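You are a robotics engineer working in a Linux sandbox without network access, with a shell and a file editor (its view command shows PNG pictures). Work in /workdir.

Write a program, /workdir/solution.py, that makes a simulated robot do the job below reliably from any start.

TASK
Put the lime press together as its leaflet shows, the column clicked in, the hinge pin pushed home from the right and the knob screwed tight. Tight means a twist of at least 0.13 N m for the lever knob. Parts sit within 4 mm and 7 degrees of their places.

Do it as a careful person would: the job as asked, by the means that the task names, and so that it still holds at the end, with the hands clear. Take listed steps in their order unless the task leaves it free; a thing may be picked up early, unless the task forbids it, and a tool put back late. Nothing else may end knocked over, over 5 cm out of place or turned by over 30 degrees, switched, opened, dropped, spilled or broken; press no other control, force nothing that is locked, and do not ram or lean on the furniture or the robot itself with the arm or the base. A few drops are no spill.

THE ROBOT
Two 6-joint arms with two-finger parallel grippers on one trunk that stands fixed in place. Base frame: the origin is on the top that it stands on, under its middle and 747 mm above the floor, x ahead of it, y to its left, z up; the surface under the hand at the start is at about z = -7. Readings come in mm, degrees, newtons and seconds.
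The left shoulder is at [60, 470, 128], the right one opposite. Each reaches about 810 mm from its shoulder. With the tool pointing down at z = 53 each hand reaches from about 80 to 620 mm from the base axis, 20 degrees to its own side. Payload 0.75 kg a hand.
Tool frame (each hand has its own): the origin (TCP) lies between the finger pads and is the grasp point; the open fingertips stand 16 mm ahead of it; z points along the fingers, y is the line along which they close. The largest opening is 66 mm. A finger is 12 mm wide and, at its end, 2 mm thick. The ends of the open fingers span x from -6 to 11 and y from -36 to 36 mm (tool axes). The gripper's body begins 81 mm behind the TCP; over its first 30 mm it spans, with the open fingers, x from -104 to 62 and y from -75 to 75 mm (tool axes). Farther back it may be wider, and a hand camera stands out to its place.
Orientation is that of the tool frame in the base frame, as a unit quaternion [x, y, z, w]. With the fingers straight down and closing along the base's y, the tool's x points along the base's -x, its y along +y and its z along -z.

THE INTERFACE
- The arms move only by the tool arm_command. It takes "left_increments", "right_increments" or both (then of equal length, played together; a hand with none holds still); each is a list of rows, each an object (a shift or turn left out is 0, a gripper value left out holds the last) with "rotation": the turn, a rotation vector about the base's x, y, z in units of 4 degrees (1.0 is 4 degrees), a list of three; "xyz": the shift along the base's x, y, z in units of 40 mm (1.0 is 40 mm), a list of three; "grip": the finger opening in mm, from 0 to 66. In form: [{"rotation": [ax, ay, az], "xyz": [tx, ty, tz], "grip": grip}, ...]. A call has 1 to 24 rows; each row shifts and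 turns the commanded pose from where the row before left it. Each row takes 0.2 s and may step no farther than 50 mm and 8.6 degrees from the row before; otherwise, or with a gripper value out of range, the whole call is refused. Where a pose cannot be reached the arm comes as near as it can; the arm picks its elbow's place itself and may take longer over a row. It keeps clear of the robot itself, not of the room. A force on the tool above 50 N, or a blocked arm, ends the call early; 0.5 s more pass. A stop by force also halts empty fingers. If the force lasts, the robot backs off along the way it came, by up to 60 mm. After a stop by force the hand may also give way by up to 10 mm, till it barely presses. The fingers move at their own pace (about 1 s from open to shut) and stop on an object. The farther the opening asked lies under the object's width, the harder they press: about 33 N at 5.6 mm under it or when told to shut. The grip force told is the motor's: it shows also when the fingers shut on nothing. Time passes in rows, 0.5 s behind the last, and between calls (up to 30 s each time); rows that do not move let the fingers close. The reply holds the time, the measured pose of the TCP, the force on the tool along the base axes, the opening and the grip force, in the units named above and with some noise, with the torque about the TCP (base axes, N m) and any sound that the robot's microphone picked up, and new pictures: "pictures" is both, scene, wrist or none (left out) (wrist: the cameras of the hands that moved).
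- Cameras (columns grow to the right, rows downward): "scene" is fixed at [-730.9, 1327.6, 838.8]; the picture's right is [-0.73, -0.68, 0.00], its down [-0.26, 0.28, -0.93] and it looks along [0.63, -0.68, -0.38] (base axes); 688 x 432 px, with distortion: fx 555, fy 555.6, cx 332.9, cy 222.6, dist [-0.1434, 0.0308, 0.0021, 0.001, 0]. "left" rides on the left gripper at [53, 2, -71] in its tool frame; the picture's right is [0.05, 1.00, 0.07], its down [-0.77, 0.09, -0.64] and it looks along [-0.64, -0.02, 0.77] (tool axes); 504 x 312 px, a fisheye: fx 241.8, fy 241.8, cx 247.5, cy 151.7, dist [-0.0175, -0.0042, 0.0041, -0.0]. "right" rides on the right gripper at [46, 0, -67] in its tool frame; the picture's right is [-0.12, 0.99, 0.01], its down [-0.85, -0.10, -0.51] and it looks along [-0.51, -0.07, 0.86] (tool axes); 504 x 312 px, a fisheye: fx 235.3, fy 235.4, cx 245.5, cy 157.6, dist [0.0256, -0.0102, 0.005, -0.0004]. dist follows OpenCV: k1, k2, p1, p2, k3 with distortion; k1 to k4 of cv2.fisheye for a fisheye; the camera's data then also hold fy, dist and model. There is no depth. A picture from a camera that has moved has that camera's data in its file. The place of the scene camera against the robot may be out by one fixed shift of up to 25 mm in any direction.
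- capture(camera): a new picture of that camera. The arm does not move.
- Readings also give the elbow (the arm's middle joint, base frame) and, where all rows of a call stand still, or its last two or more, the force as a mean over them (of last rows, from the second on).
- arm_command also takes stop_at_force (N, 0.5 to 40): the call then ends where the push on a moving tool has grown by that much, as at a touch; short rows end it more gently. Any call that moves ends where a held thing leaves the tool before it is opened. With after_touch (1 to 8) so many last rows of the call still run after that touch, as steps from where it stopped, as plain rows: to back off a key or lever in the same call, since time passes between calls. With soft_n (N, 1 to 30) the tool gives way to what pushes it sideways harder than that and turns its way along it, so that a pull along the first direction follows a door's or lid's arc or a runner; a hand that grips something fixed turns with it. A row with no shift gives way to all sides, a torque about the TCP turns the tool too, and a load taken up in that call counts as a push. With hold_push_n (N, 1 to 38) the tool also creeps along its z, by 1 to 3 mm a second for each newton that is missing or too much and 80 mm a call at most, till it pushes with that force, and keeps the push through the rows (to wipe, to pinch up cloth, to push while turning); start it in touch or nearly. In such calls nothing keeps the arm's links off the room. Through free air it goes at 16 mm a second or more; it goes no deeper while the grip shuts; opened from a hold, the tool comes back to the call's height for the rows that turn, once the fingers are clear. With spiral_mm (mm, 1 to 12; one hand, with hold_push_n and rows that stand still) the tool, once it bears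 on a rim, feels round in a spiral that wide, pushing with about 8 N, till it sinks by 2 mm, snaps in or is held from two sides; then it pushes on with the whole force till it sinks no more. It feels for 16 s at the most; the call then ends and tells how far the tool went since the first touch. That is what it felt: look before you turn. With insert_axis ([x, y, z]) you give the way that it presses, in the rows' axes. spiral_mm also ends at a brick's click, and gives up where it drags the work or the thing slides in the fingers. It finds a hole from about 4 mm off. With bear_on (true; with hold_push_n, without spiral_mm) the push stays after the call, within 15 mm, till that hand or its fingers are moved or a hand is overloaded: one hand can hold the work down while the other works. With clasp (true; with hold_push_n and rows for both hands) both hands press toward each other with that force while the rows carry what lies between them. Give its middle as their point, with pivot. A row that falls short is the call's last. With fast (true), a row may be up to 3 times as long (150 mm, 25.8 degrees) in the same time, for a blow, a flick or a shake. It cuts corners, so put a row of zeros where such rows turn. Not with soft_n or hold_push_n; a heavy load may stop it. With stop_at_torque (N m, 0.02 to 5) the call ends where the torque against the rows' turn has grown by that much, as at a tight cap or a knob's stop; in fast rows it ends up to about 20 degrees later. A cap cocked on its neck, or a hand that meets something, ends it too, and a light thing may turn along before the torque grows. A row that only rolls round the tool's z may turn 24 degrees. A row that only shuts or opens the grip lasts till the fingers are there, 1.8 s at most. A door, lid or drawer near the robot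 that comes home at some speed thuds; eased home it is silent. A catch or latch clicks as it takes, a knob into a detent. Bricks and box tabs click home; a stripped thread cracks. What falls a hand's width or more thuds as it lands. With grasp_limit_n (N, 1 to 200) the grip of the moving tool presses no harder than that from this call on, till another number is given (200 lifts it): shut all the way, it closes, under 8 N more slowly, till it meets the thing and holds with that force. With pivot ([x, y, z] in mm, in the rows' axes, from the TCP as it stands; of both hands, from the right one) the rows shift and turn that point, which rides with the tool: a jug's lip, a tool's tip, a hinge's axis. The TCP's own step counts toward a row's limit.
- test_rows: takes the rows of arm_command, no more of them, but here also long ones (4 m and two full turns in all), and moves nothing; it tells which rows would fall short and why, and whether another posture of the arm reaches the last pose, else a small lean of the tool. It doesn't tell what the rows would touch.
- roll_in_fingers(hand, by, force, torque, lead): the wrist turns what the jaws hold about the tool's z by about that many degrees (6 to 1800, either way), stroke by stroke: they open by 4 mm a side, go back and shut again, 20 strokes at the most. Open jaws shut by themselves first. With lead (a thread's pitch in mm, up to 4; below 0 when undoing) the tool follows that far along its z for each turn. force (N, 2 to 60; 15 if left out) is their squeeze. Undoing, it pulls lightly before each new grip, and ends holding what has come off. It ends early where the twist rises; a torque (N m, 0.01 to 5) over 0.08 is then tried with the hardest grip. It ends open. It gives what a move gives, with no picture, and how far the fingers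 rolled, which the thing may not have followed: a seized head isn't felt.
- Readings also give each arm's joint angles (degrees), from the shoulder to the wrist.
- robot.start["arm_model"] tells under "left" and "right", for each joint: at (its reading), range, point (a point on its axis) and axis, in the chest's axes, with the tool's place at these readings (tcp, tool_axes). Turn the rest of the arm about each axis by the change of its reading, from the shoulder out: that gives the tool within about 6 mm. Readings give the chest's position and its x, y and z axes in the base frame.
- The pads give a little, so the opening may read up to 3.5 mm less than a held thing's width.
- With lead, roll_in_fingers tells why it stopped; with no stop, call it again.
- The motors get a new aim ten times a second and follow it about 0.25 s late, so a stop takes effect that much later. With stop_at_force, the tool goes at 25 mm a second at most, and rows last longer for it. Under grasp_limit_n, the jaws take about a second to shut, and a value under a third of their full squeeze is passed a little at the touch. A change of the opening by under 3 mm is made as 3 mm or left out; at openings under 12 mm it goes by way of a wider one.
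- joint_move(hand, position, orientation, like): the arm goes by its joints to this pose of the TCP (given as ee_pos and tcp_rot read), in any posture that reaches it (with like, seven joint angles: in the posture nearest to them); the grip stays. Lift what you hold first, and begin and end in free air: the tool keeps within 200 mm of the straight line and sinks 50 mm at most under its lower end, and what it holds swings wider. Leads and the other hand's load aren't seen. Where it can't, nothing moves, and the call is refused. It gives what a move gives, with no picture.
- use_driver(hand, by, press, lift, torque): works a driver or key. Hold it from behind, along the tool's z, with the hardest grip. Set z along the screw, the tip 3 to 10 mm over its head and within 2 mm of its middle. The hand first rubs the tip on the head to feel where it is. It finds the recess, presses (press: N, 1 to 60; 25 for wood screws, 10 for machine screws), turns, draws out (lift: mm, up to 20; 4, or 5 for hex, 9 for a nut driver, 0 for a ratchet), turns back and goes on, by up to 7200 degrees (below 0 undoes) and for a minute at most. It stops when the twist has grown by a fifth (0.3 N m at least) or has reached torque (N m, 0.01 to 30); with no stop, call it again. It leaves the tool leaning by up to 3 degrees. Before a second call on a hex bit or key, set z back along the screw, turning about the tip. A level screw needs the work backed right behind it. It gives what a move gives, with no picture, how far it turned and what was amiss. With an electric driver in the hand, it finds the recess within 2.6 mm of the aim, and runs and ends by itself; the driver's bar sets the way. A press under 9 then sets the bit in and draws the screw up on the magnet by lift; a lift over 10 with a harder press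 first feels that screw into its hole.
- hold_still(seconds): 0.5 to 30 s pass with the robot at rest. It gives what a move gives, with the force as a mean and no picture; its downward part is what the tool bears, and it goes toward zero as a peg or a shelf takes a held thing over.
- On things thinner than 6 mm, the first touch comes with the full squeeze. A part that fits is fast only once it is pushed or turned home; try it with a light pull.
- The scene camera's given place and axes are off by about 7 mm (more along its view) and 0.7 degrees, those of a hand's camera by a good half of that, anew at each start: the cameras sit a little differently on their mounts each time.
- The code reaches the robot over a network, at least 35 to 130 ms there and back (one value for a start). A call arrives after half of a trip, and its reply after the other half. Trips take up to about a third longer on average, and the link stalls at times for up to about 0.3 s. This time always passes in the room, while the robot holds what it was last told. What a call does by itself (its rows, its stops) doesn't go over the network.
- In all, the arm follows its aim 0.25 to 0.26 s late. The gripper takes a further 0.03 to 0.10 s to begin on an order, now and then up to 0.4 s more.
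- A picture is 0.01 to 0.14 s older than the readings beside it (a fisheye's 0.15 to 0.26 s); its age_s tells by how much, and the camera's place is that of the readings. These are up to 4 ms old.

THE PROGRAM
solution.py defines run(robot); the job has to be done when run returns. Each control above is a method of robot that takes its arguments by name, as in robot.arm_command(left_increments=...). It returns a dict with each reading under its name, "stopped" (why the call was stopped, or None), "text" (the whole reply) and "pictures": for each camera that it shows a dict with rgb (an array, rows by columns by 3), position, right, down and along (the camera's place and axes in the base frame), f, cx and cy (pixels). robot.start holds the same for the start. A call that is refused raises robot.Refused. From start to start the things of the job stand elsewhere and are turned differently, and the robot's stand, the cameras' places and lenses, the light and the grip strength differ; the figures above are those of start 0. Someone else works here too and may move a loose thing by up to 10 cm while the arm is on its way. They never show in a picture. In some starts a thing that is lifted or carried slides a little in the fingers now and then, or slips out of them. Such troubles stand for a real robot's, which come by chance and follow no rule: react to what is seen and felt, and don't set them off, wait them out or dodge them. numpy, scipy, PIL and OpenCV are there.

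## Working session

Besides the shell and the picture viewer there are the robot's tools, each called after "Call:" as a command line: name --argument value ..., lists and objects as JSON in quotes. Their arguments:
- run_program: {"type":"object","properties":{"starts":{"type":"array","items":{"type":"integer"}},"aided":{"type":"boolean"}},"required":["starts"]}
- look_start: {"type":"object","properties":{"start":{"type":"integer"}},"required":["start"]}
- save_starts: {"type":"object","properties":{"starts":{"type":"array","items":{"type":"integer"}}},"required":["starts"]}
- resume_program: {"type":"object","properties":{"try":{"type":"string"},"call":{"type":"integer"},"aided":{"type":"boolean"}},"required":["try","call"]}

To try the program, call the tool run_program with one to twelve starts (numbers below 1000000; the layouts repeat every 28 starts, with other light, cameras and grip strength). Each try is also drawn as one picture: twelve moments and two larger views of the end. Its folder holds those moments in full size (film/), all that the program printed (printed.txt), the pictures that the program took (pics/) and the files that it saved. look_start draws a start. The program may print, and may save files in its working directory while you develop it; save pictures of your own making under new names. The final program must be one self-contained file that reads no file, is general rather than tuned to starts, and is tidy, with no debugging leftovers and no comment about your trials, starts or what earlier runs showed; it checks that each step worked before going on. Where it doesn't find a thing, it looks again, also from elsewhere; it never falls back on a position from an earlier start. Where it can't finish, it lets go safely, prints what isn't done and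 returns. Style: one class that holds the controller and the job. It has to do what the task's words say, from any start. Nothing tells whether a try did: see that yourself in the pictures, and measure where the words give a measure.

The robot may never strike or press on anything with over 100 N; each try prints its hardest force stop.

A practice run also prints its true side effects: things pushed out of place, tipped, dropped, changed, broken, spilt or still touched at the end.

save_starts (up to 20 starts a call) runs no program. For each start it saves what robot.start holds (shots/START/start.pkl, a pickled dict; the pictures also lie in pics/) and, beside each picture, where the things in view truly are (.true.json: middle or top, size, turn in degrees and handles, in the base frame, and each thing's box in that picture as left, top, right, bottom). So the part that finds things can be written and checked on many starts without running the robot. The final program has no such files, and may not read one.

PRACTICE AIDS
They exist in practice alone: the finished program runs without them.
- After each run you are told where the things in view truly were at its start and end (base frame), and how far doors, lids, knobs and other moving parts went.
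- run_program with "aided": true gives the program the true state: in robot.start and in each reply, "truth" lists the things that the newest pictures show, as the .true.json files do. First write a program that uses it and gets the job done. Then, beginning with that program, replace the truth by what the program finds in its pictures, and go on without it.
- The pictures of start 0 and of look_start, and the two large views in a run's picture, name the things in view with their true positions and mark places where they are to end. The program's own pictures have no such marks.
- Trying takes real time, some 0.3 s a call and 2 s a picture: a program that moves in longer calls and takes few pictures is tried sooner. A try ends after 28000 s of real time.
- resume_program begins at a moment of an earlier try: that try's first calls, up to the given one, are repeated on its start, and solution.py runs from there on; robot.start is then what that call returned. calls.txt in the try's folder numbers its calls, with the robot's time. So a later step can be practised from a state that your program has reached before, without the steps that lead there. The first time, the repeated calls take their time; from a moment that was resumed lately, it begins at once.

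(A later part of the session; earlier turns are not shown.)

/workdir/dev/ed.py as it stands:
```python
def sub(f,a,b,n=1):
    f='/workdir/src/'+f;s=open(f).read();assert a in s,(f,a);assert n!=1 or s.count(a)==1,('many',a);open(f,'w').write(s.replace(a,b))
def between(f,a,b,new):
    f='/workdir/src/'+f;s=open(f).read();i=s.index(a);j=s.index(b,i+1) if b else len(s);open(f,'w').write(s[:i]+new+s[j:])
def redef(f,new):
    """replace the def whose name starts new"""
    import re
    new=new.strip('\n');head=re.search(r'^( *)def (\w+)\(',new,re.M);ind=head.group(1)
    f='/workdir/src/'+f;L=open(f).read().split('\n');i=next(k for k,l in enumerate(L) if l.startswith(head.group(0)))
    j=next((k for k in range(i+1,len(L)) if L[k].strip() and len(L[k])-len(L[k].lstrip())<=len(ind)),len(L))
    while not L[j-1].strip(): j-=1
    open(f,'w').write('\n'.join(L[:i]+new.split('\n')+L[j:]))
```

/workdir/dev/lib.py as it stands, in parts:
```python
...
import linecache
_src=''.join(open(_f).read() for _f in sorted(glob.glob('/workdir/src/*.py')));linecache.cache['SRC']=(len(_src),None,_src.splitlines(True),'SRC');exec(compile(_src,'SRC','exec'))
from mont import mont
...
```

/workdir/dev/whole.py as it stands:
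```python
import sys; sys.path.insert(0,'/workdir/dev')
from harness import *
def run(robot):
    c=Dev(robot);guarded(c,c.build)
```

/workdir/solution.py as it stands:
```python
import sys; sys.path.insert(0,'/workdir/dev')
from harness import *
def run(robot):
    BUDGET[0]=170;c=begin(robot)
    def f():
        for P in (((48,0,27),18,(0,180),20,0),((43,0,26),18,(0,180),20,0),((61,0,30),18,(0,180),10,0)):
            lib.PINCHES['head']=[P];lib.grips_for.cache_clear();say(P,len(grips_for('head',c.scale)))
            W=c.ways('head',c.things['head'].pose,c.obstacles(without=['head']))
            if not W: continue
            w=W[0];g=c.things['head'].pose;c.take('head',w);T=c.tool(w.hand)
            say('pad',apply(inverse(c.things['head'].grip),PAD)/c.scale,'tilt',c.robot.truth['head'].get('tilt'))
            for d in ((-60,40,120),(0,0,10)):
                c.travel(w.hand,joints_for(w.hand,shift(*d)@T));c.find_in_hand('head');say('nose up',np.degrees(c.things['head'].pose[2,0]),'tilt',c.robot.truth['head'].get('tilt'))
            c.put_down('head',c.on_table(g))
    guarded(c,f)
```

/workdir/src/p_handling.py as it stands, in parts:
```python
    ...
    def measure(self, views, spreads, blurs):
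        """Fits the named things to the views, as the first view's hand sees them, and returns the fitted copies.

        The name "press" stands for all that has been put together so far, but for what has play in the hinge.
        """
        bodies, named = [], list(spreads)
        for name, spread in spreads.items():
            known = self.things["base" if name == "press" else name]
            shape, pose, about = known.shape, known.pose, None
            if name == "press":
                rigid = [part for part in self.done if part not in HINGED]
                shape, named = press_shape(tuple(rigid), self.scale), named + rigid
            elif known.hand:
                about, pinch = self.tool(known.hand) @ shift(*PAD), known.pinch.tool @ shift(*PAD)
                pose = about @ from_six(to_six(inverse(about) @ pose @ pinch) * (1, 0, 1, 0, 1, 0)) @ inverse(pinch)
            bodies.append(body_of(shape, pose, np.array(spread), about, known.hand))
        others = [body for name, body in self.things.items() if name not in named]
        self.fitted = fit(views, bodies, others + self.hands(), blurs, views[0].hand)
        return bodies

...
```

```bash
cd /workdir/dev && PYTHONPATH=. python -c "
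from ed import *
sub('h_grips.py','''[((0, 0, 19), 29.5, (0, 180), 25, 0), ((34, 0, 30), 18, (0, 180), 20, 3),''','''[((45, 0, 26), 18, (0, 180), 20, 0), ((0, 0, 19), 29.5, (0, 180), 25, 5),''')
"
cat > /workdir/dev/build.py <<'E'
import glob,re
s=''.join(open(f).read() for f in sorted(glob.glob('/workdir/src/*.py')))
s=s.replace('self.fitted = fit(','fit(')
open('/workdir/solution.py','w').write(s)
compile(s,'solution.py','exec')
print(len(s.splitlines()),'lines;',sum(len(l)>120 for l in s.splitlines()),'long')
E
cd /workdir && grep -n "keep" src/*.py | head; python dev/build.py; cat dev/t11.py; free -m
```

```text
src/b_solids.py:123:    keep = np.flatnonzero((facing[:, 0] != facing[:, 1]) | ((fold < 0.75) & facing[:, 0]))
src/b_solids.py:124:    lifted = marks["point"][keep] + 0.25 * unit(marks["normals"][keep].sum(axis=1))
src/b_solids.py:125:    keep = keep[~hidden(shape.faces, eye, lifted)]
src/b_solids.py:126:    marks, facing, fold = marks[keep], facing[keep], fold[keep, None]
src/b_solids.py:138:    return marks["point"] + marks["bevel"][:, None] * rounding, normal, weight, unit(tone), keep
src/d_fit.py:23:    local, normal, weight, tone, keep = contours(body.shape, apply(inverse(body.pose), eye))
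src/d_fit.py:36:    coil = project(view, apply(body.pose, local + body.shape.marks["pitch"][keep, None] * UP)) - spots
src/d_fit.py:41:                  coil=coil[shown], keep=keep[shown])
src/e_calibrate.py:52:    return rays(view.lens, [spot.pt for spot in found]), np.sqrt(marks / marks.sum(axis=1, keepdims=True))
src/g_paths.py:7:# The robot by itself keeps these points of a hand well away from the arm's foot.
2306 lines; 4 long
from lib import *
for k in map(int,sys.argv[1:]):
    c,T=true_world(k);t=time.time();s=c.site_for_press();P=s.path[-1];o=f'{k} t{time.time()-t:.0f} {P[0,3]:.0f},{P[1,3]:.0f},{heading(P[:2,0]):.0f} n{len(s.path)} c{s.cost:.0f} '
    for n in s.blocking:
        m=c.move_aside(n,P,s.path);o+=f'[{n}:{m.hand[0]}{m.cost:.0f}]' if m else f'[{n} NONE]'
        if m: c.things[n].pose=m.goal
    c.things['base'].pose=P
    for n in SEATS:
        cl=c.obstacles(without=[n]);W=c.ways(n,c.things[n].pose,cl);m=c.best_move(n,W,c.seat(n),cl,True,c.fitting_cost(n,P,None)+DETOUR[n]+1);o+=f' {n[:3]}:'
        if not m:
            a=c.move_aside(n,P);o+=f'({a.hand[0]}{a.cost:.0f})' if a else ''
            if a: m=c.best_move(n,c.ways(n,a.goal,cl),c.seat(n),cl,True)
        o+=f'{m.hand[0]}{m.cost:.0f}' if m else f'NONE({len(W)})';c.things[n].pose=c.seat(n)
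    print(o,f'T{time.time()-t:.0f}',flush=True)
               total        used        free      shared  buff/cache   available
Mem:            3984         352        3660          13         190        3632
Swap:              0           0           0
```

```bash
cd /workdir/dev && (timeout 560 python t11.py 0 2 3 5 6 7 8 > /tmp/p1.txt 2>&1 & timeout 560 python t11.py 10 13 15 16 17 18 19 > /tmp/p2.txt 2>&1; wait); cat /tmp/p1.txt /tmp/p2.txt
```

```text
0 t24 200,29,-135 n8 c25  col:l1 cup:r0 hol:r4 fun:l3 con:r3 spr:r1 hea:r0 lev:l1 pin:(l14)r1 kno:(l0)r0 T42
2 t13 342,-12,-81 n25 c22 [cone:r2] col:l0 cup:r0 hol:r3 fun:r2 con:r3 spr:l1 hea:r1 lev:l1 pin:l2 kno:r0 T18
3 t34 314,-68,158 n3 c26  col:l1 cup:r0 hol:r4 fun:l2 con:r3 spr:l1 hea:r2 lev:l1 pin:(l3)r1 kno:r3 T65
5 t26 222,-143,-14 n12 c19  col:l2 cup:r1 hol:r1 fun:r2 con:r6 spr:r1 hea:r0 lev:r1 pin:l2 kno:r0 T29
6 t20 340,26,-85 n10 c25  col:l1 cup:r0 hol:r1 fun:l6 con:r3 spr:(r7)r1 hea:r2 lev:l2 pin:l1 kno:r1 T23
7 t22 311,-9,-88 n11 c20  col:l0 cup:r0 hol:r2 fun:l7 con:r3 spr:r1 hea:r0 lev:r1 pin:l2 kno:r0 T24
8 t21 288,44,-80 n11 c19  col:l1 cup:r0 hol:r1 fun:l3 con:r3 spr:r1 hea:r1 lev:l1 pin:l1 kno:(l0)r1 T24
10 t28 277,-81,159 n11 c21  col:l1 cup:r1 hol:(r10)r1 fun:l2 con:r3 spr:r2 hea:r1 lev:l1 pin:(l3)r2 kno:r0 T60
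13 t29 171,-70,-147 n24 c21  col:l1 cup:r0 hol:r2 fun:l3 con:r3 spr:r1 hea:r0 lev:l3 pin:r1 kno:r2 T31
15 t36 290,45,-71 n18 c22  col:l1 cup:r0 hol:r1 fun:l3 con:r3 spr:l0 hea:(r9)r2 lev:l0 pin:l3 kno:r1 T40
16 t31 214,-8,-49 n15 c27 [knob:r0] col:l1 cup:r0 hol:(r2)r1 fun:l4 con:r3 spr:r1 hea:r0 lev:l10 pin:l1 kno:r0 T34
17 t20 287,-3,-88 n10 c20  col:l0 cup:r0 hol:r2 fun:r2 con:r3 spr:r1 hea:r2 lev:l1 pin:l1 kno:(l0)r1 T23
18 t23 339,-25,-82 n10 c21  col:l0 cup:r0 hol:r2 fun:r5 con:r3 spr:r1 hea:r0 lev:l2 pin:(l8)l1 kno:r0 T49
19 t27 436,-41,-160 n5 c26  col:l2 cup:r0 hol:r4 fun:l4 con:r3 spr:r1 hea:r1 lev:r1 pin:(l11)r1 kno:r1 T47
```

```bash
cd /workdir && cp dev/whole.py solution.py && rm -f dev/STOP && grep -n '"head": \[' src/h_grips.py && ls runs | tail -3 && df -h /workdir | tail -1
```

```text
21:    "head": [((45, 0, 26), 18, (0, 180), 20, 0), ((0, 0, 19), 29.5, (0, 180), 25, 5),
056_start33
057_start28
058_start28
/dev/vda        252G  4.7G   77G   6% /
```

Call:
run_program --starts '[28,30,31,33,34,35,36,38,41,43]' --aided true

```text
start 28: the program ran to its end; ended at 1409 s after 956 calls; force stops 0; side effects: none; picture: runs/059_start28/film.png
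truly, at the start (base frame, mm): lime press base middle [247.0, -92.0, 38.0], turned -75.0 degrees; steel juice cup middle [512.0, -79.0, 19.0], turned 71.0 degrees; funnel holder middle [301.0, -384.0, 6.0], turned -107.0 degrees; press funnel middle [502.0, 65.0, 12.0], turned -128.0 degrees; strainer cone middle [376.0, -2.0, 11.0], turned -55.0 degrees; return spring middle [328.0, -288.0, 16.0], turned 102.0 degrees; press head middle [474.0, -242.0, 9.0], turned -104.0 degrees; press lever middle [638.0, 182.0, 18.0], turned 17.0 degrees; hinge pin middle [355.0, 202.0, 12.0], turned 65.0 degrees; press column middle [451.0, 203.0, 90.0], turned 75.0 degrees; lever knob middle [209.0, 163.0, 8.0], turned -103.0 degrees; press parts rack middle [369.0, 181.0, 13.0], turned -105.0 degrees; lime press leaflet middle [664.0, -245.0, 131.0], turned -89.0 degrees; green clay cup middle [352.0, 447.0, 18.0], turned -132.0 degrees
truly, at the end (base frame, mm): lime press base middle [248.0, -69.0, 38.0], turned -47.0 degrees; steel juice cup middle [230.0, -86.0, 30.0], turned 112.0 degrees; funnel holder middle [252.0, -65.0, 96.0], turned -47.0 degrees; press funnel middle [230.0, -86.0, 86.0], turned -114.0 degrees; strainer cone middle [229.0, -85.0, 114.0], turned -149.0 degrees; return spring middle [287.0, -34.0, 133.0], turned 0.0 degrees; press head middle [255.0, -64.0, 172.0], turned -47.0 degrees; press lever middle [477.0, -60.0, 3.0], turned 92.0 degrees; hinge pin middle [355.0, 202.0, 12.0], turned 65.0 degrees; press column middle [287.0, -33.0, 138.0], turned -47.0 degrees; lever knob middle [209.0, 163.0, 8.0], turned -103.0 degrees; green clay cup middle [352.0, 447.0, 18.0], turned -132.0 degrees; yellow clay cup middle [305.0, 555.0, 18.0],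 turned -98.0 degrees; blue clay cup middle [386.0, 574.0, 18.0], turned -68.0 degrees; press parts rack middle [368.0, 182.0, 13.0], turned -105.0 degrees

start 30: the program ran to its end; ended at 1566 s after 1247 calls; force stops 0; side effects: none; picture: runs/059_start30/film.png
truly, at the start (base frame, mm): lime press base middle [458.0, -62.0, 36.0], turned -171.0 degrees; steel juice cup middle [477.0, -298.0, 17.0], turned 171.0 degrees; funnel holder middle [314.0, -238.0, 5.0], turned 133.0 degrees; press funnel middle [212.0, -43.0, 11.0], turned -8.0 degrees; strainer cone middle [318.0, -71.0, 10.0], turned -80.0 degrees; return spring middle [128.0, -104.0, 14.0], turned -162.0 degrees; press head middle [357.0, -426.0, 8.0], turned 175.0 degrees; press lever middle [533.0, 118.0, 17.0], turned 81.0 degrees; hinge pin middle [228.0, 41.0, 11.0], turned -22.0 degrees; press column middle [384.0, 158.0, 87.0], turned 98.0 degrees; lever knob middle [154.0, 71.0, 7.0], turned 145.0 degrees; press parts rack middle [319.0, 107.0, 12.0], turned -82.0 degrees; green clay cup middle [304.0, 358.0, 19.0], turned -85.0 degrees; lime press leaflet middle [675.0, -312.0, 127.0], turned -86.0 degrees
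truly, at the end (base frame, mm): lime press base middle [352.0, -61.0, 36.0], turned 10.0 degrees; steel juice cup middle [357.0, -86.0, 29.0], turned -154.0 degrees; funnel holder middle [352.0, -57.0, 92.0], turned 10.0 degrees; press funnel middle [356.0, -86.0, 82.0], turned -65.0 degrees; strainer cone middle [355.0, -86.0, 109.0], turned -105.0 degrees; return spring middle [344.0, -11.0, 129.0], turned -125.0 degrees; press head middle [351.0, -54.0, 167.0], turned 9.0 degrees; press lever middle [355.0, -83.0, 208.0], turned 8.0 degrees; hinge pin middle [347.0, -10.0, 209.0], turned 9.0 degrees; press column middle [344.0, -11.0, 134.0], turned 9.0 degrees; lever knob middle [366.0, -159.0, 233.0], turned -67.0 degrees; green clay cup middle [304.0, 358.0, 19.0], turned -85.0 degrees; yellow clay cup middle [220.0, 469.0, 19.0], turned -53.0 degrees; blue clay cup middle [391.0, 480.0, 19.0], turned -42.0 degrees

start 31: the program ran to its end; ended at 1585 s after 1161 calls; force stops 0; side effects: none; picture: runs/059_start31/film.png
truly, at the start (base frame, mm): lime press base middle [255.0, -73.0, 37.0], turned -92.0 degrees; steel juice cup middle [82.0, -281.0, 19.0], turned 86.0 degrees; funnel holder middle [346.0, -231.0, 7.0], turned -72.0 degrees; press funnel middle [148.0, 222.0, 11.0], turned -25.0 degrees; strainer cone middle [196.0, -366.0, 12.0], turned 127.0 degrees; return spring middle [191.0, -211.0, 16.0], turned -123.0 degrees; press head middle [332.0, -408.0, 10.0], turned -73.0 degrees; press lever middle [499.0, -26.0, 18.0], turned -127.0 degrees; hinge pin middle [379.0, 160.0, 3.0], turned 124.0 degrees; press column middle [304.0, 162.0, 87.0], turned 89.0 degrees; lever knob middle [124.0, -67.0, 9.0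], turned 91.0 degrees; blue clay cup middle [372.0, 481.0, 21.0], turned -127.0 degrees; yellow clay cup middle [290.0, 502.0, 21.0], turned -98.0 degrees; green clay cup middle [293.0, 368.0, 21.0], turned -56.0 degrees; deck rest middle [405.0, 703.0, 0.0], turned 80.0 degrees; lime press leaflet middle [533.0, -368.0, 135.0], turned -95.0 degrees
truly, at the end (base frame, mm): lime press base middle [210.0, -56.0, 37.0], turned -100.0 degrees; steel juice cup middle [185.0, -51.0, 30.0], turned -26.0 degrees; funnel holder middle [214.0, -56.0, 93.0], turned -100.0 degrees; press funnel middle [185.0, -51.0, 82.0], turned 173.0 degrees; strainer cone middle [184.0, -51.0, 109.0], turned 161.0 degrees; return spring middle [259.0, -64.0, 129.0], turned 72.0 degrees; press head middle [217.0, -58.0, 166.0], turned -100.0 degrees; press lever middle [186.0, -56.0, 206.0], turned -97.0 degrees; hinge pin middle [258.0, -68.0, 208.0], turned -99.0 degrees; press column middle [259.0, -65.0, 134.0], turned 80.0 degrees; lever knob middle [112.0, -46.0, 232.0], turned 84.0 degrees; green clay cup middle [293.0, 368.0, 21.0], turned -56.0 degrees; yellow clay cup middle [290.0, 502.0, 21.0], turned -98.0 degrees; blue clay cup middle [372.0, 481.0, 21.0], turned -127.0 degrees; lime press leaflet middle [533.0, -368.0, 135.0], turned -95.0 degrees; press parts rack middle [233.0, 123.0, 14.0], turned -90.0 degrees

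start 33: the program ran to its end; ended at 1511 s after 1105 calls; force stops 0; side effects: none; picture: runs/059_start33/film.png
truly, at the start (base frame, mm): lime press base middle [400.0, -262.0, 36.0], turned 176.0 degrees; steel juice cup middle [119.0, -194.0, 19.0], turned 87.0 degrees; funnel holder middle [503.0, -73.0, 7.0], turned -27.0 degrees; press funnel middle [180.0, 32.0, 13.0], turned -166.0 degrees; strainer cone middle [149.0, -342.0, 12.0], turned 21.0 degrees; return spring middle [332.0, -425.0, 16.0], turned 101.0 degrees; press head middle [430.0, -470.0, 10.0], turned 25.0 degrees; press lever middle [326.0, -43.0, 18.0], turned 100.0 degrees; hinge pin middle [261.0, 136.0, 4.0], turned -9.0 degrees; press column middle [476.0, 135.0, 83.0], turned 98.0 degrees; lever knob middle [204.0, -45.0, 9.0], turned -150.0 degrees; blue clay cup middle [335.0, 459.0, 20.0], turned -139.0 degrees; green clay cup middle [342.0, 311.0, 20.0], turned -78.0 degrees; deck rest middle [380.0, 633.0, 1.0], turned -95.0 degrees; yellow clay cup middle [182.0, 387.0, 20.0], turned -137.0 degrees; tasting carrier leaflet middle [593.0, 675.0, 126.0], turned -90.0 degrees
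truly, at the end (base frame, mm): lime press base middle [294.0, -150.0, 36.0], turned 86.0 degrees; steel juice cup middle [316.0, -152.0, 29.0], turned 160.0 degrees; funnel holder middle [289.0, -149.0, 88.0], turned 87.0 degrees; press funnel middle [317.0, -150.0, 78.0], turned 146.0 degrees; strainer cone middle [317.0, -150.0, 103.0], turned -83.0 degrees; return spring middle [247.0, -147.0, 121.0], turned -3.0 degrees; press head middle [287.0, -149.0, 156.0], turned 87.0 degrees; press lever middle [315.0, -151.0, 194.0], turned 86.0 degrees; hinge pin middle [247.0, -144.0, 195.0], turned 87.0 degrees; press column middle [247.0, -147.0, 126.0], turned 87.0 degrees; lever knob middle [384.0, -155.0, 218.0], turned -113.0 degrees; blue clay cup middle [335.0, 459.0, 20.0], turned -139.0 degrees; green clay cup middle [342.0, 311.0, 20.0], turned -78.0 degrees; yellow clay cup middle [182.0, 387.0, 20.0], turned -137.0 degrees; deck rest middle [380.0, 633.0, 1.0], turned -95.0 degrees

start 34: the program ran to its end; ended at 1296 s after 1015 calls; force stops 0; side effects: none; picture: runs/059_start34/film.png
truly, at the start (base frame, mm): lime press base middle [344.0, -84.0, 35.0], turned -85.0 degrees; steel juice cup middle [193.0, -68.0, 17.0], turned 150.0 degrees; funnel holder middle [272.0, -248.0, 5.0], turned -93.0 degrees; press funnel middle [549.0, 165.0, 11.0], turned 99.0 degrees; strainer cone middle [10.0, -181.0, 10.0], turned -119.0 degrees; return spring middle [195.0, -443.0, 14.0], turned 80.0 degrees; press head middle [335.0, -363.0, 8.0], turned -87.0 degrees; press lever middle [393.0, 144.0, 26.0], turned 68.0 degrees; hinge pin middle [459.0, 215.0, 4.0], turned 87.0 degrees; press column middle [489.0, 165.0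, 85.0], turned 70.0 degrees; lever knob middle [239.0, 48.0, 7.0], turned -89.0 degrees; press parts rack middle [409.0, 151.0, 12.0], turned -110.0 degrees; lime press leaflet middle [561.0, -326.0, 125.0], turned -91.0 degrees; green clay cup middle [341.0, 409.0, 19.0], turned -128.0 degrees
truly, at the end (base frame, mm): lime press base middle [352.0, -28.0, 35.0], turned -1.0 degrees; steel juice cup middle [352.0, -53.0, 28.0], turned 101.0 degrees; funnel holder middle [352.0, -24.0, 90.0], turned -1.0 degrees; press funnel middle [353.0, -53.0, 80.0], turned 100.0 degrees; strainer cone middle [353.0, -53.0, 106.0], turned -162.0 degrees; return spring middle [353.0, 21.0, 126.0], turned -5.0 degrees; press head middle [353.0, -21.0, 163.0], turned -1.0 degrees; press lever middle [352.0, -51.0, 203.0], turned 0.0 degrees; hinge pin middle [356.0, 21.0, 204.0], turned -1.0 degrees; press column middle [353.0, 22.0, 131.0], turned -1.0 degrees; lever knob middle [352.0, -125.0, 228.0], turned 23.0 degrees; green clay cup middle [341.0, 409.0, 19.0], turned -128.0 degrees; yellow clay cup middle [287.0, 520.0, 19.0], turned -100.0 degrees; blue clay cup middle [366.0, 493.0, 19.0], turned -119.0 degrees; lime press leaflet middle [561.0, -326.0, 125.0], turned -91.0 degrees; press parts rack middle [409.0, 152.0, 12.0], turned -110.0 degrees

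start 35: the program ran to its end; ended at 1378 s after 1074 calls; force stops 0; side effects: none; picture: runs/059_start35/film.png
truly, at the start (base frame, mm): lime press base middle [349.0, -48.0, 39.0], turned -98.0 degrees; steel juice cup middle [201.0, -142.0, 20.0], turned 109.0 degrees; funnel holder middle [420.0, -200.0, 8.0], turned -83.0 degrees; press funnel middle [467.0, 222.0, 14.0], turned 89.0 degrees; strainer cone middle [71.0, -87.0, 13.0], turned 50.0 degrees; return spring middle [327.0, -360.0, 17.0], turned 38.0 degrees; press head middle [439.0, -304.0, 11.0], turned -93.0 degrees; press lever middle [510.0, 28.0, 20.0], turned -20.0 degrees; hinge pin middle [278.0, 271.0, 4.0], turned -10.0 degrees; press column middle [392.0, 196.0, 89.0], turned 99.0 degrees; lever knob middle [165.0, -13.0, 10.0], turned -137.0 degrees; press parts rack middle [323.0, 151.0, 15.0], turned -87.0 degrees; lime press leaflet middle [607.0, -357.0, 118.0], turned -89.0 degrees; green clay cup middle [318.0, 409.0, 20.0], turned -80.0 degrees
truly, at the end (base frame, mm): lime press base middle [315.0, -60.0, 39.0], turned 0.0 degrees; steel juice cup middle [316.0, -84.0, 31.0], turned 61.0 degrees; funnel holder middle [315.0, -55.0, 95.0], turned 0.0 degrees; press funnel middle [315.0, -83.0, 84.0], turned 150.0 degrees; strainer cone middle [315.0, -83.0, 112.0], turned -9.0 degrees; return spring middle [316.0, -10.0, 131.0], turned -161.0 degrees; press head middle [316.0, -52.0, 169.0], turned 0.0 degrees; press lever middle [316.0, -82.0, 210.0], turned 0.0 degrees; hinge pin middle [319.0, -8.0, 211.0], turned 0.0 degrees; press column middle [315.0, -9.0, 136.0], turned 0.0 degrees; lever knob middle [316.0, -157.0, 235.0], turned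 -27.0 degrees; green clay cup middle [318.0, 409.0, 20.0], turned -80.0 degrees; yellow clay cup middle [270.0, 530.0, 20.0], turned -108.0 degrees; blue clay cup middle [410.0, 505.0, 20.0], turned -111.0 degrees; lime press leaflet middle [607.0, -357.0, 118.0], turned -89.0 degrees; press parts rack middle [323.0, 152.0, 15.0], turned -86.0 degrees

start 36: the program ran to its end; ended at 1598 s after 1240 calls; force stops 0; side effects: none; picture: runs/059_start36/film.png
truly, at the start (base frame, mm): lime press base middle [332.0, -3.0, 33.0], turned -90.0 degrees; steel juice cup middle [159.0, -28.0, 16.0], turned -73.0 degrees; funnel holder middle [379.0, -235.0, 4.0], turned -99.0 degrees; press funnel middle [226.0, 282.0, 10.0], turned 53.0 degrees; strainer cone middle [82.0, -155.0, 9.0], turned -53.0 degrees; return spring middle [307.0, -475.0, 13.0], turned -75.0 degrees; press head middle [363.0, -388.0, 7.0], turned -158.0 degrees; press lever middle [535.0, 51.0, 15.0], turned 101.0 degrees; hinge pin middle [390.0, 264.0, 0.0], turned 104.0 degrees; press column middle [432.0, 194.0, 81.0], turned 81.0 degrees; lever knob middle [117.0, 118.0, 6.0], turned -109.0 degrees; press parts rack middle [360.0, 166.0, 11.0], turned -99.0 degrees; lime press leaflet middle [612.0, -295.0, 135.0], turned -93.0 degrees; green clay cup middle [339.0, 438.0, 16.0], turned -94.0 degrees
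truly, at the end (base frame, mm): lime press base middle [303.0, -2.0, 33.0], turned 7.0 degrees; steel juice cup middle [306.0, -26.0, 26.0], turned -127.0 degrees; funnel holder middle [303.0, 2.0, 86.0], turned 7.0 degrees; press funnel middle [307.0, -25.0, 77.0], turned 35.0 degrees; strainer cone middle [307.0, -25.0, 102.0], turned -18.0 degrees; return spring middle [297.0, 46.0, 120.0], turned 49.0 degrees; press head middle [303.0, 5.0, 156.0], turned 7.0 degrees; press lever middle [307.0, -23.0, 194.0], turned 7.0 degrees; hinge pin middle [301.0, 46.0, 196.0], turned 7.0 degrees; press column middle [298.0, 46.0, 125.0], turned 7.0 degrees; lever knob middle [316.0, -93.0, 219.0], turned 111.0 degrees; green clay cup middle [339.0, 438.0, 16.0], turned -94.0 degrees; yellow clay cup middle [227.0, 577.0, 16.0], turned -80.0 degrees; press parts rack middle [359.0, 167.0, 11.0], turned -99.0 degrees; lime press leaflet middle [612.0, -295.0, 135.0], turned -93.0 degrees

start 38: the program ran to its end; ended at 1474 s after 1098 calls; force stops 0; side effects: none; picture: runs/059_start38/film.png
truly, at the start (base frame, mm): lime press base middle [354.0, -112.0, 34.0], turned -81.0 degrees; steel juice cup middle [193.0, -338.0, 17.0], turned -165.0 degrees; funnel holder middle [577.0, -100.0, 6.0], turned -150.0 degrees; press funnel middle [205.0, 58.0, 11.0], turned 171.0 degrees; strainer cone middle [472.0, -195.0, 10.0], turned 3.0 degrees; return spring middle [216.0, -435.0, 14.0], turned -126.0 degrees; press head middle [341.0, -390.0, 9.0], turned 127.0 degrees; press lever middle [527.0, 166.0, 16.0], turned 161.0 degrees; hinge pin middle [380.0, 72.0, 11.0], turned -120.0 degrees; press column middle [416.0, 116.0, 80.0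], turned 89.0 degrees; lever knob middle [215.0, -183.0, 8.0], turned -178.0 degrees; press parts rack middle [351.0, 80.0, 12.0], turned -91.0 degrees; green clay cup middle [358.0, 306.0, 21.0], turned -130.0 degrees; lime press leaflet middle [600.0, -414.0, 134.0], turned -94.0 degrees; yellow clay cup middle [271.0, 414.0, 21.0], turned -62.0 degrees
truly, at the end (base frame, mm): lime press base middle [258.0, -98.0, 34.0], turned -134.0 degrees; steel juice cup middle [242.0, -81.0, 27.0], turned -76.0 degrees; funnel holder middle [261.0, -101.0, 86.0], turned -134.0 degrees; press funnel middle [242.0, -81.0, 76.0], turned -170.0 degrees; strainer cone middle [241.0, -82.0, 101.0], turned -94.0 degrees; return spring middle [292.0, -130.0, 118.0], turned -140.0 degrees; press head middle [263.0, -103.0, 153.0], turned -134.0 degrees; press lever middle [241.0, -86.0, 190.0], turned -132.0 degrees; hinge pin middle [289.0, -132.0, 191.0], turned -134.0 degrees; press column middle [291.0, -130.0, 123.0], turned 46.0 degrees; lever knob middle [190.0, -40.0, 213.0], turned -50.0 degrees; yellow clay cup middle [271.0, 414.0, 21.0], turned -62.0 degrees; green clay cup middle [358.0, 306.0, 21.0], turned -130.0 degrees; blue clay cup middle [463.0, 436.0, 21.0], turned -64.0 degrees; lime press leaflet middle [600.0, -414.0, 134.0], turned -94.0 degrees

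start 41: the program ran to its end; ended at 1462 s after 1140 calls; force stops 0; side effects: none; picture: runs/059_start41/film.png
truly, at the start (base frame, mm): lime press base middle [394.0, -120.0, 37.0], turned -87.0 degrees; steel juice cup middle [252.0, -343.0, 19.0], turned 15.0 degrees; funnel holder middle [478.0, -279.0, 8.0], turned -91.0 degrees; press funnel middle [457.0, 218.0, 13.0], turned -22.0 degrees; strainer cone middle [143.0, -291.0, 12.0], turned -64.0 degrees; return spring middle [371.0, -267.0, 16.0], turned -36.0 degrees; press head middle [403.0, -380.0, 11.0], turned -78.0 degrees; press lever middle [555.0, -57.0, 19.0], turned 21.0 degrees; hinge pin middle [305.0, -9.0, 4.0], turned -156.0 degrees; press column middle [432.0, 123.0, 85.0], turned -94.0 degrees; lever knob middle [212.0, 5.0, 9.0], turned -126.0 degrees; press parts rack middle [360.0, 92.0, 14.0], turned -96.0 degrees; lime press leaflet middle [647.0, -371.0, 122.0], turned -91.0 degrees; green clay cup middle [332.0, 402.0, 23.0], turned -43.0 degrees
truly, at the end (base frame, mm): lime press base middle [224.0, -93.0, 37.0], turned 70.0 degrees; steel juice cup middle [247.0, -101.0, 30.0], turned 114.0 degrees; funnel holder middle [220.0, -91.0, 91.0], turned 70.0 degrees; press funnel middle [247.0, -101.0, 80.0], turned -68.0 degrees; strainer cone middle [247.0, -101.0, 106.0], turned -9.0 degrees; return spring middle [179.0, -76.0, 125.0], turned -39.0 degrees; press head middle [218.0, -90.0, 161.0], turned 70.0 degrees; press lever middle [246.0, -100.0, 200.0], turned 70.0 degrees; hinge pin middle [180.0, -73.0, 201.0], turned 70.0 degrees; press column middle [179.0, -76.0, 130.0], turned -110.0 degrees; lever knob middle [313.0, -125.0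, 224.0], turned -25.0 degrees; green clay cup middle [332.0, 402.0, 23.0], turned -43.0 degrees; yellow clay cup middle [237.0, 430.0, 23.0], turned -147.0 degrees; blue clay cup middle [424.0, 409.0, 23.0], turned -80.0 degrees

start 43: the program ran to its end; ended at 1417 s after 1066 calls; force stops 0; side effects: none; picture: runs/059_start43/film.png
truly, at the start (base frame, mm): lime press base middle [317.0, -23.0, 36.0], turned -171.0 degrees; steel juice cup middle [105.0, -143.0, 19.0], turned 33.0 degrees; funnel holder middle [268.0, -178.0, 8.0], turned -104.0 degrees; press funnel middle [464.0, 58.0, 14.0], turned 147.0 degrees; strainer cone middle [322.0, -297.0, 13.0], turned -107.0 degrees; return spring middle [196.0, 29.0, 17.0], turned 110.0 degrees; press head middle [204.0, -392.0, 11.0], turned 36.0 degrees; press lever middle [124.0, 168.0, 28.0], turned 86.0 degrees; hinge pin middle [228.0, 314.0, 4.0], turned -63.0 degrees; press column middle [230.0, 198.0, 83.0], turned 73.0 degrees; lever knob middle [125.0, 25.0, 10.0], turned 48.0 degrees; lime press leaflet middle [530.0, -272.0, 137.0], turned -92.0 degrees; press parts rack middle [156.0, 182.0, 15.0], turned -107.0 degrees; green clay cup middle [307.0, 435.0, 22.0], turned -107.0 degrees
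truly, at the end (base frame, mm): lime press base middle [305.0, -47.0, 36.0], turned 29.0 degrees; steel juice cup middle [318.0, -67.0, 30.0], turned -28.0 degrees; funnel holder middle [304.0, -44.0, 88.0], turned 30.0 degrees; press funnel middle [318.0, -68.0, 78.0], turned -157.0 degrees; strainer cone middle [318.0, -69.0, 104.0], turned 13.0 degrees; return spring middle [283.0, -7.0, 122.0], turned 82.0 degrees; press head middle [303.0, -41.0, 157.0], turned 30.0 degrees; press lever middle [318.0, -65.0, 195.0], turned 31.0 degrees; hinge pin middle [285.0, -5.0, 195.0], turned 29.0 degrees; press column middle [283.0, -6.0, 127.0], turned 30.0 degrees; lever knob middle [354.0, -125.0, 218.0], turned -56.0 degrees; green clay cup middle [307.0, 435.0, 22.0], turned -107.0 degrees; lime press leaflet middle [530.0, -272.0, 137.0], turned -92.0 degrees; press parts rack middle [155.0, 183.0, 15.0], turned -106.0 degrees
```

```bash
cd /workdir/dev && ./sm 059 130
```

```text
059_start28: scale 1.0 table -7.5 bas57 hol70 hea63 lea67 rac68 col71 lev64 cup60 fun56 con70 spr57 pin61 kno84|site [203.0 31.4] -134.3 [] 8 24.4|93 !! the base doesn't slide.|site [224.2 2.2] -135.7 [] 4 24.1|167 !! the base isn't where it was.|301 HEARD snap|col306|cup360|hol453|fun509|con567|spr654|hea735|749 !! the left arm can't reach its place.|815 STOPr the held thing left the tool|815 !! the lever has slipped out of the fingers.|850 !! no hand can move the lever.|885 !! no hand can move the lever.|920 !! no hand can move the lever.|955 !! Giving up, as no hand can move the lever. Not fitted: lever, pin, knob|== end call 956 t 1408.8 cpu 163|
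059_start30: scale 1.0 table -11.4 bas66 hol68 hea62 lea70 rac67 col63 lev61 cup55 fun55 con69 spr36 pin67 kno83|site [337.0 -11.8] -80.8 ['cone'] 26 21.5|237 HEARD snap|col242|cup292|hol380|395 STOPr the held thing left the tool|395 !! the right arm was stopped: stopped in row 5 (right hand): the held thing left the tool|413 !! the funnel hasn't stayed where it was put.|464 STOPl the held thing left the tool|464 !! the left arm was stopped: stopped in row 24 (left hand): the held thing left the tool|482 !! the funnel hasn't stayed where it was put.|fun573|con628|spr739|hea819|lev905|pin1019|kno1245|1245 !! The lime press is put together.|== end call 1247 t 1566.1 cpu 124|
059_start31: scale 1.0 table -4.6 bas72 hol69 hea65 lea72 rac69 col68 lev62 cup58 con74 spr54 pin70 kno84 fun48|site [258.9 -55.7] 168.2 ['knob'] 7 27.8|170 HEARD snap|col176|cup229|301 STOPr it sank|hol341|356 !! the fingers have missed the funnel.|408 !! the fingers have missed the funnel.|fun496|con553|spr640|hea721|lev784|pin938|kno1159|1159 !! The lime press is put together.|== end call 1161 t 1584.8 cpu 159|
059_start33: scale 0.9 table -6.9 bas44 hol66 hea58 lea71 rac63 col66 lev61 cup53 fun51 con69 spr50 pin71 kno81|site [243.3 -144. ] -3.0 [] 10 19.4|169 HEARD snap|col176|cup229|hol342|fun400|405 !! the cone isn't where it was.|con494|spr599|hea673|lev739|pin901|kno1103|1103 !! The lime press is put together.|== end call 1105 t 1511.0 cpu 138|
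059_start34: scale 1.0 table -5.7 bas72 hol67 hea63 lea72 rac63 col68 lev58 cup59 fun46 con62 spr49 pin60 kno83|site [337.7 28.1] -84.9 [] 10 25.8|160 HEARD snap|col167|cup219|hol330|fun383|con459|spr543|hea643|lev707|pin825|kno1013|1013 !! The lime press is put together.|== end call 1015 t 1295.7 cpu 112|
059_start35: scale 1.0 table -6.1 bas70 hol71 hea63 lea72 rac68 col66 lev65 cup65 fun52 con67 spr50 pin70 kno84|site [314.2 -7.6 ] -88.0 [] 11 19.5|185 HEARD snap|col190|cup243|hol358|fun413|con473|spr559|hea660|lev724|pin887|kno1072|1072 !! The lime press is put together.|== end call 1074 t 1377.7 cpu 109|
059_start36: scale 0.9 table -7.3 bas51 hol66 hea61 lea68 rac65 col65 lev57 cup56 fun53 con73 spr59 pin71 kno83|site [300.2 40.8 ] -80.2 [] 11 20.5|188 HEARD snap|col196|cup245|hol334|fun390|con446|spr575|hea679|693 !! the fingers have missed the lever.|lev790|pin912|kno1238|1238 !! The lime press is put together.|== end call 1240 t 1597.9 cpu 127|
059_start38: scale 0.9 table -8.5 bas38 hol64 hea62 lea71 rac67 col69 lev61 cup52 fun55 con57 spr49 pin70 kno82|site [286.5 -117.1] 138.8 [] 10 21.5|147 HEARD snap|col154|cup206|hol326|fun383|con440|510 STOPr it sank|spr557|hea668|lev745|pin884|kno1096|1096 !! The lime press is put together.|== end call 1098 t 1474.4 cpu 127|
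059_start41: scale 0.9 table -7.2 bas60 hol66 hea64 lea73 rac66 col63 lev56 cup57 fun48 con79 spr47 pin66 kno83|site [180.6 -80. ] -17.2 [] 19 21.0|201 HEARD snap|col206|cup258|270 STOPr the held thing left the tool|270 !! the holder has slipped out of the fingers.|379 STOPr it sank|hol422|fun481|con542|spr628|hea704|lev769|pin877|kno1138|1138 !! The lime press is put together.|== end call 1140 t 1462.2 cpu 127|
059_start43: scale 0.9 table -4.4 bas43 hol71 hea63 lea70 rac66 col66 lev61 cup59 fun56 con66 spr50 pin71 kno82|site [277.7 -7.4] -61.4 [] 17 20.2|171 HEARD snap|col176|cup230|hol319|fun377|con434|spr519|hea625|lev693|pin849|kno1064|1064 !! The lime press is put together.|== end call 1066 t 1417.2 cpu 120|
```

```bash
cd /workdir/dev && ./lg 059_start28 730 860; echo ------; ./lg 059_start28 60 200
```

```text
735 m1 press s0.61/209 [.1 -.7 -.4 0 0 1.1]
735 m1 head s0.67/261 [.3 .4 -.7 .1 -.2 -.6]
735 ## fitted head 735
735 # grasp lever left c4.5 [31 0 41 0 130 0]
739 m2 lever s0.53/143 [1.4 .5 .8 .3 2.2 .1]
745 adv .3 n5 [-.4 -.1 -.4] r0.2 F [-6 1 2]
746 grip 15.6 32.5
749 m5 lever s0.65/140 [3.3 1.7 .9 -.1 -8.8 -.1]
749 !! Trying again, as the left arm can't reach its place.
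753 m1 lever s0.68/137 [1 -.1 .5 0 1.5 .1]
756 adv .8 n3 [.5 -1.1 -.6] r0.4 F [-6 6 0]
762 adv 6.6 n6 [.4 .6 -6.7] r0.3 F [-6 6 3]
768 m1 lever s0.62/109 [-.3 5.4 -.4 -3.3 .1 0]
778 m2 press s0.60/900 [.1 -.1 -1.1 0 0 -.8]
803 m1 lever s0.72/398 [.6 1 .7 -2.6 1 -1.4]
803 # grasp lever right c0.4 [60 0 42 -174 0 47]
806 m1 lever s0.73/117 [-.1 1.7 1.3 -2 .3 -.1]
813 adv -1.6 n6 [.5 -.3 1.7] r0.1 F [-3 -3 1]
814 grip 15.6 33.5
815 STOPPED stopped in row 3 (right hand): the held thing left the tool; the commanded pose is now the measured one
815 !! Trying again, as the lever has slipped out of the fingers.
825 m1 press s0.60/869 [.1 .1 0 0 0 0]
850 m1 lever s0.61/408 [-.8 .3 0 -.4 2 -.2]
850 !! Trying again, as no hand can move the lever.
860 m2 press s0.60/873 [-.3 -.2 .1 0 0 .1]
------
64 adv -1.0 n5 [-.8 .4 1] r0.1 F [0 0 3]
65 grip 37.7 33.2
93 !! Trying again, as the base doesn't slide.
107 m1 press s0.66/383 [8.4 1.3 -.5 -.1 -.3 -.3]
site [224.21 2.27] -135.76 [] 4 24.17
107 # grasp base right c0.0 [0 -2 68 127 127 0]
111 m1 base s0.67/227 [-1.1 .5 1.5 -.5 -1.7 .2]
118 adv -1.8 n6 [.5 -.6 1.8] r0.2 F [1 2 2]
119 grip 43.9 32.8
143 m2 press s0.69/219 [7.2 -5.9 2.5 0 0 -.5]
143 # grasp column left c0.7 [-4 0 103 0 145 0]
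147 m1 column s0.79/109 [.2 .7 -1.4 .2 0 -.1]
153 adv .7 n5 [0 .1 -.9] r0.1 F [-3 3 1]
154 grip 14.0 33.1
158 m1 column s0.82/90 [-.4 .9 .2 -.2 .3 -.2]
162 m1 column s0.81/90 [-.3 0 .2 0 -.4 0]
167 m2NO press s0.22/157 [-1.2 -1.6 -.9 0 0 1]
167 !! Trying again, as the base isn't where it was.
169 adv .7 n1 [.5 -.7 .7] r0.2 F [-2 4 -5]
173 m1 column s0.84/90 [.3 0 -.3 0 .6 0]
177 adv -1.1 n4 [.8 -.5 1.1] r0.5 F [0 0 1]
181 adv 8.3 n4 [.5 1.5 -8.3] r0.5 F [-3 1 7]
187 m1 column s0.75/112 [-1 -.4 -.3 .7 -.1 .6]
197 m2NO press s0.18/386 [23.7 9.6 1.1 0 0 3.9]
```

```bash
cd /workdir/dev && cat show.py calls.py moves.py; sed -n 1,119p ../src/c_parts.py
```

```text
"""show.py RUN call[b..][n][:zoomhalf] ... : overlays of saved measurements (n = no marks); zoom centres on the nose, with c on the middle"""
from harness import *
d=sorted(glob.glob(f'/workdir/runs/{sys.argv[1]}*'))[0];ims=[];zoom=any(':' in a for a in sys.argv[2:])
for a in sys.argv[2:]:
    a,_,z=a.partition(':');n=int(a.rstrip('nbc'));c,V,sp,_,poses=shot(f'{d}/v/m{n:04d}'+'b'*a.count('b')+'.pkl');B=[body_of(press_shape(tuple(c.done),c.scale) if k=='press' else c.shape(k),p) for k,p in zip(sp,poses)];k0=list(sp)[0]
    for v,p in zip(V,poses[len(sp):]): v.pose=p
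    for v in V:
        im=overlay(v,B,*((apply(B[0].pose,B[0].shape.middle if 'c' in a else c.scale*np.array(NOSES.get(k0,(0,0,0)))),float(z),330) if z else (None,None,504)),blockers=[b for k,b in c.things.items() if k not in sp and not('press' in sp and k in c.done)]+c.hands(),draw='n' not in a);cv2.putText(im,f'{n} {v.hand}',(4,14),0,.5,(255,255,255));ims.append(im)
cv2.imwrite('/tmp/a.png',mont(ims,min(len(ims),(3 if len(ims) in(5,6) else 4) if zoom else 2 if len(ims) in(2,4) else 3)))
from harness import *
d=sorted(glob.glob(f'/workdir/runs/{sys.argv[1]}*'))[0];h=sys.argv[2]
for n,k,kw,r in pickle.load(open(d+'/calls.pkl','rb')):
    if int(sys.argv[3])<=n<=int(sys.argv[4]) and k!='capture':
        R=kw.get(h+'_increments',[]);print(n,k[:4],len(R),'cmd',40*np.sum([x['xyz'] for x in R],axis=0).round(3) if R else '','pos',r[h+'_ee_pos'],'q',read_joints(r,h),'F',r[h+'_force'],'o',r[h+'_opening'],r[h+'_gripper_force'],r['stopped'] or '')
"""moves.py RUNPREFIX name... : true changes of things"""
from harness import *
for d in sorted(glob.glob(f'/workdir/runs/{sys.argv[1]}*')):
    if not os.path.exists(d+'/calls.pkl'): continue
    last={};out={}
    for n,k,kw,r in pickle.load(open(d+'/calls.pkl','rb')):
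        for t in r.get('truth') or []:
            m=NAMES.get(t['name'],t['name'])
            if m in sys.argv[2:]:
                v=np.array([*t['centre'],t.get('yaw',0)])
                if m not in last or np.abs(wrap(v-last[m]))[:3].max()>.9 or (m in('rack','base') and abs(wrap(v-last[m])[3])>.9): out.setdefault(m,[]).append(f'{n}:'+','.join(f'{x:.0f}' for x in v));last[m]=v
    print(os.path.basename(d),*[f'{m} '+' '.join(o[:int(os.environ.get("N",7))])+' |' for m,o in out.items()])


# ---------------------------------------------------------------- the parts of the press

# Each part's frame has z = 0 where the part stands.  The press's x points to its front, its y to the pin's head.
BOWL_X, TOWER_TOP, COLUMN_LENGTH, HOLE_Z, STUD_X, PIN_RADIUS, CHEEK_Y = 75.0, 85.7, 166.0, 156.0, 146.0, 8.8, 11.4
PLATE_TOP, RACK_TOP, HINGE_Z, PIN_HEAD = 14.3, 10.0, 24.0, 13.7
COLUMN_IN_RACK, FUNNEL_IN_RACK = np.array([-70.6, -40.6, RACK_TOP]), np.array([61.6, -37.4, 14.0])
SEATS = {"column": shift(z=55.7), "cup": shift(BOWL_X, 0, 11.7), "holder": shift(z=TOWER_TOP),
         "funnel": shift(BOWL_X, 0, 69.5), "cone": shift(BOWL_X, 0, 97.5), "spring": shift(z=111.7),
         "head": shift(z=155.7), "lever": shift(z=187.7),
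         "pin": shift(0, CHEEK_Y, 211.7 - PIN_RADIUS) @ turn("z", -90), "knob": shift(STUD_X, 0, 224.7)}
# What guides each part into its seat, and how far from the seat the two begin to overlap.
GUIDES = {"column": ("base", 30), "cup": ("base", 3), "holder": ("column", 136), "funnel": ("holder", 26),
          "cone": ("funnel", 10), "spring": ("column", 110), "head": ("column", 66), "lever": ("column", 22.4),
          "pin": ("lever", 32), "knob": ("lever", 12)}
# How deep in its guide a part may still catch on a ledge, and whether it fits closely along and across the press.
LEDGES = {"column": (1, 1, 1), "holder": (14, 1, 1), "spring": (14, 1, 1), "head": (14, 1, 1), "lever": (1, 0, 1),
          "cone": (1, 0, 0), "knob": (0, 0, 0)}
# How far from its seat the fingers leave a part at the latest.
SHORT = {"column": 4.0, "holder": 4.0, "pin": 12.0}
# The point of a part that goes in first, where that is not its origin.
NOSES = {"lever": (0, 0, 11.6), "pin": (32, 0, PIN_RADIUS)}
TONES = {"base": GREEN, "holder": GREEN, "head": GREEN, "lever": GREEN, "pin": BLACK, "knob": BLACK}
ROUND, HINGED = ("cup", "funnel", "cone", "spring", "knob"), ("lever", "pin", "knob")


@functools.cache
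def solids():
    green, upright = {"bevel": 1.2, "tone": GREEN}, turn("x", 90)
    lying = shift(z=PIN_RADIUS) @ turn("y", 90)
    roof = np.array([(-13, 33), (14, 33), (14, 37), (0, 41.5), (-13, 37)])
    return {
        "base": [pierced(outline(-29.6, 129.7, -54.8, 54.8, 2, [14] * 4), PLATE_TOP, (BOWL_X, 0, 27.4), 11.7,
                         hole_trust=0.3, **green),
                 sleeve((20.45, 17.5), (10.25, 7.4), PLATE_TOP, TOWER_TOP)],
        "column": [moved(upright, pierced(outline(-10, 10, 0, COLUMN_LENGTH, -7, (9.9, 9.9, 0, 0)), 7,
                                          (0, HOLE_Z, 3.25)))],
        "cup": [lathe([(0, 0), (25.5, 0), (25.5, 49.5), (23.7, 49.5), (23.7, 1.5), (0, 1.5)],
                      tone=(PLAIN, PLAIN, BRIGHT, DARK, PLAIN), trust=(0, 0.7, 1, 1.5, 0, 0))],
        "holder": [sleeve((17.6, 14.75), (10.4, 7.55), 0, 26), block(16.6, 44, -8.9, 8.9, 0, 10, **green),
                   moved(shift(BOWL_X), lathe([(33.9, 0), (33.9, 9.8), (24.85, 9.8), (24.85, 0), (33.9, 0)],
                                              **green))],
        "funnel": [lathe([(2.6, 0), (4.7, 0), (4.7, 5.5), (24, 19.5), (24, 26), (29.4, 26), (29.4, 37.8),
                          (27.5, 37.8), (27.5, 28), (22, 28), (22, 20.4), (2.6, 7), (2.6, 0)],
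                         tone=[PLAIN] * 6 + [BRIGHT, DARK, BRIGHT, DARK, BRIGHT, DARK])],
        "cone": [lathe([(0, 0), (26.5, 0), (26.5, 1.2), (18.6, 1.2), (18.6, 10), (17.5, 17), (15.5, 23), (11.8, 28),
                        (6, 32), (0, 34.6)], tone=[BRIGHT, PLAIN, BRIGHT] + [PLAIN] * 6,
                       trust=(1, 1, 1, 0, *[0.7] * 6))],
        "spring": [lathe([(15.4, 0), (15.4, 44), (13.3, 44), (13.3, 0), (15.4, 0)], bevel=1, pitch=(5.5, 5.5, 0, 0, 0),
                         tone=(BRIGHT, BRIGHT, PLAIN, PLAIN), trust=(1, 1, 0.3, 0, 1))],
        "head": [sleeve((17.6, 14.75), (10.4, 7.55), 0, 32), block(16.6, 84, -9, 9, 24.3, 32, **green),
                 moved(shift(BOWL_X), lathe([(0, 0), (27.7, 0), (27.5, 5), (26.5, 10), (24.5, 15), (21, 19), (15, 22),
                                             (9, 24.5), (0, 25)], trust=0.6))],
        "lever": [block(67.5, 84, -7.1, 7.1, 0, 25, **green), block(14, 158, -7.4, 7.4, 25, 37, **green),
                  *(moved(upright, pierced(outline(-12.2, 24, 11.6, 37, y, [4] * 4), y + 3.8, (0, 24, 3.3),
                                           tone=GREEN)) for y in (-CHEEK_Y, CHEEK_Y - 3.8)),
                  moved(upright, capped([np.c_[roof, np.full(5, y)] for y in (-7.6, 7.6)], tone=GREEN)),
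                  moved(shift(STUD_X), lathe([(0, 37), (3.5, 37), (3.5, 48.6), (0, 48.6)], 16))],
        "pin": [moved(lying, lathe([(0, -13.7), (PIN_RADIUS, -13.7), (PIN_RADIUS, 0), (0, 0)], 24, tone=BLACK)),
                moved(lying, lathe([(0, 0), (2.9, 0), (2.9, 28), (1.6, 32), (0, 32)], 16))],
        "knob": [lathe([(0, 0), (9.4, 0), (12.3, 4), (14.9, 9), (15.6, 14), (15.6, 19), (13.9, 24), (11, 26.8),
                        (6, 29), (0, 29.5)], tone=BLACK)],
        "rack": [block(-104.6, 104.6, -74.7, 74.7, 0, RACK_TOP, tone=(PLAIN, PLAIN, WOOD)),
                 pierced(outline(27.8, 95.4, -71.3, -3.4, RACK_TOP), 40, (61.6, -37.4, 25.4)),
                 block(-91.6, -50.1, -58.6, -22.7, RACK_TOP, 39.5), block(-97, -56, 27.3, 62.6, RACK_TOP, 20),
                 block(-19, -1, -30, -22, RACK_TOP, 19)],
        "leaflet": [moved(turn("y", -54), block(0, 330, -212, 212, -2, 0, tone=BRIGHT))],
    }


# ---------------------------------------------------------------- the robot's own shape

# Pieces are given by two rectangles (x0, x1, y0, y1, z); a finger's y counts from its pad.
FINGER = (((-22.7, 20, 5.6, 27.6, -42), (-2.3, 7.5, 0, 1.8, 16)),
          ((-27, 29, 6, 34, -62), (-23, 27, 5.6, 30, -42)), ((-18, 20, 4, 34, -78), (-20, 22, 4, 34, -62)))


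def piece(lower, upper):
    return np.array([outline(*lower), outline(*upper)])


def finger_pieces(opening):
    pieces = [piece(*ends) + (0, opening / 2, 0) for ends in FINGER]
    return [side for corners in pieces for side in (corners, corners[:, ::-1] * (1, -1, 1))]


def fingertips(opening):
    """The edges of the fingers that stand out against the room for the hand's own camera."""
    root = [(19.1, 27.6, -42), (-22.7, 27.6, -42), (-22.7, 5.65, -42), (23, 5.65, -42)]
    tip = [(7.7, 1.8, 16), (-2.3, 1.8, 16), (-2.3, 0.05, 16), (7.3, 0.05, 16)]
    corners = np.array([0.8 * np.array(root) + 0.2 * np.array(tip), tip]) + (0, opening / 2, 0)
    return shape_of([capped(list(side), tone=BLACK, trust=(0, 0, 1, 1))
                     for side in (corners, corners[:, ::-1] * (1, -1, 1))])


def clear_of_fingers(lens, mount, opening, size):
    """The mask of the pixels that show the room."""
    spots = np.dstack(np.meshgrid(np.arange(size[1]), np.arange(size[0])))
    clear = (norm(spots - lens.centre) < 0.505 * size[1]).astype(np.uint8)
    clear[[0, -1]] = clear[:, [0, -1]] = 0
    for lower, upper in finger_pieces(opening):
        rings = pixels(lens, apply(inverse(mount), np.linspace(lower, upper, 6)))
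        for pair in zip(rings, rings[1:]):
            cv2.fillConvexPoly(clear, cv2.convexHull(np.concatenate(pair).round().astype(np.int32)), 0)
    return cv2.erode(clear, cv2.getStructuringElement(cv2.MORPH_ELLIPSE, (7, 7)))


def box(x0, x1, y0, y1, z0, z1):
    return piece((x0, x1, y0, y1, z0), (x0, x1, y0, y1, z1))


def cells_of(pieces):
    """Convex pieces with their bounding planes."""
    corners = np.array(pieces, float)
    lower, upper = corners[:, 0], corners[:, 1]
    sides = unit(np.cross(np.roll(upper, -1, axis=1) - lower, upper - np.roll(lower, -1, axis=1)))
    normals = np.concatenate([sides, np.broadcast_to([UP, -UP], (len(corners), 2, 3))], axis=1)
    corners = corners.reshape(-1, 8, 3)
```

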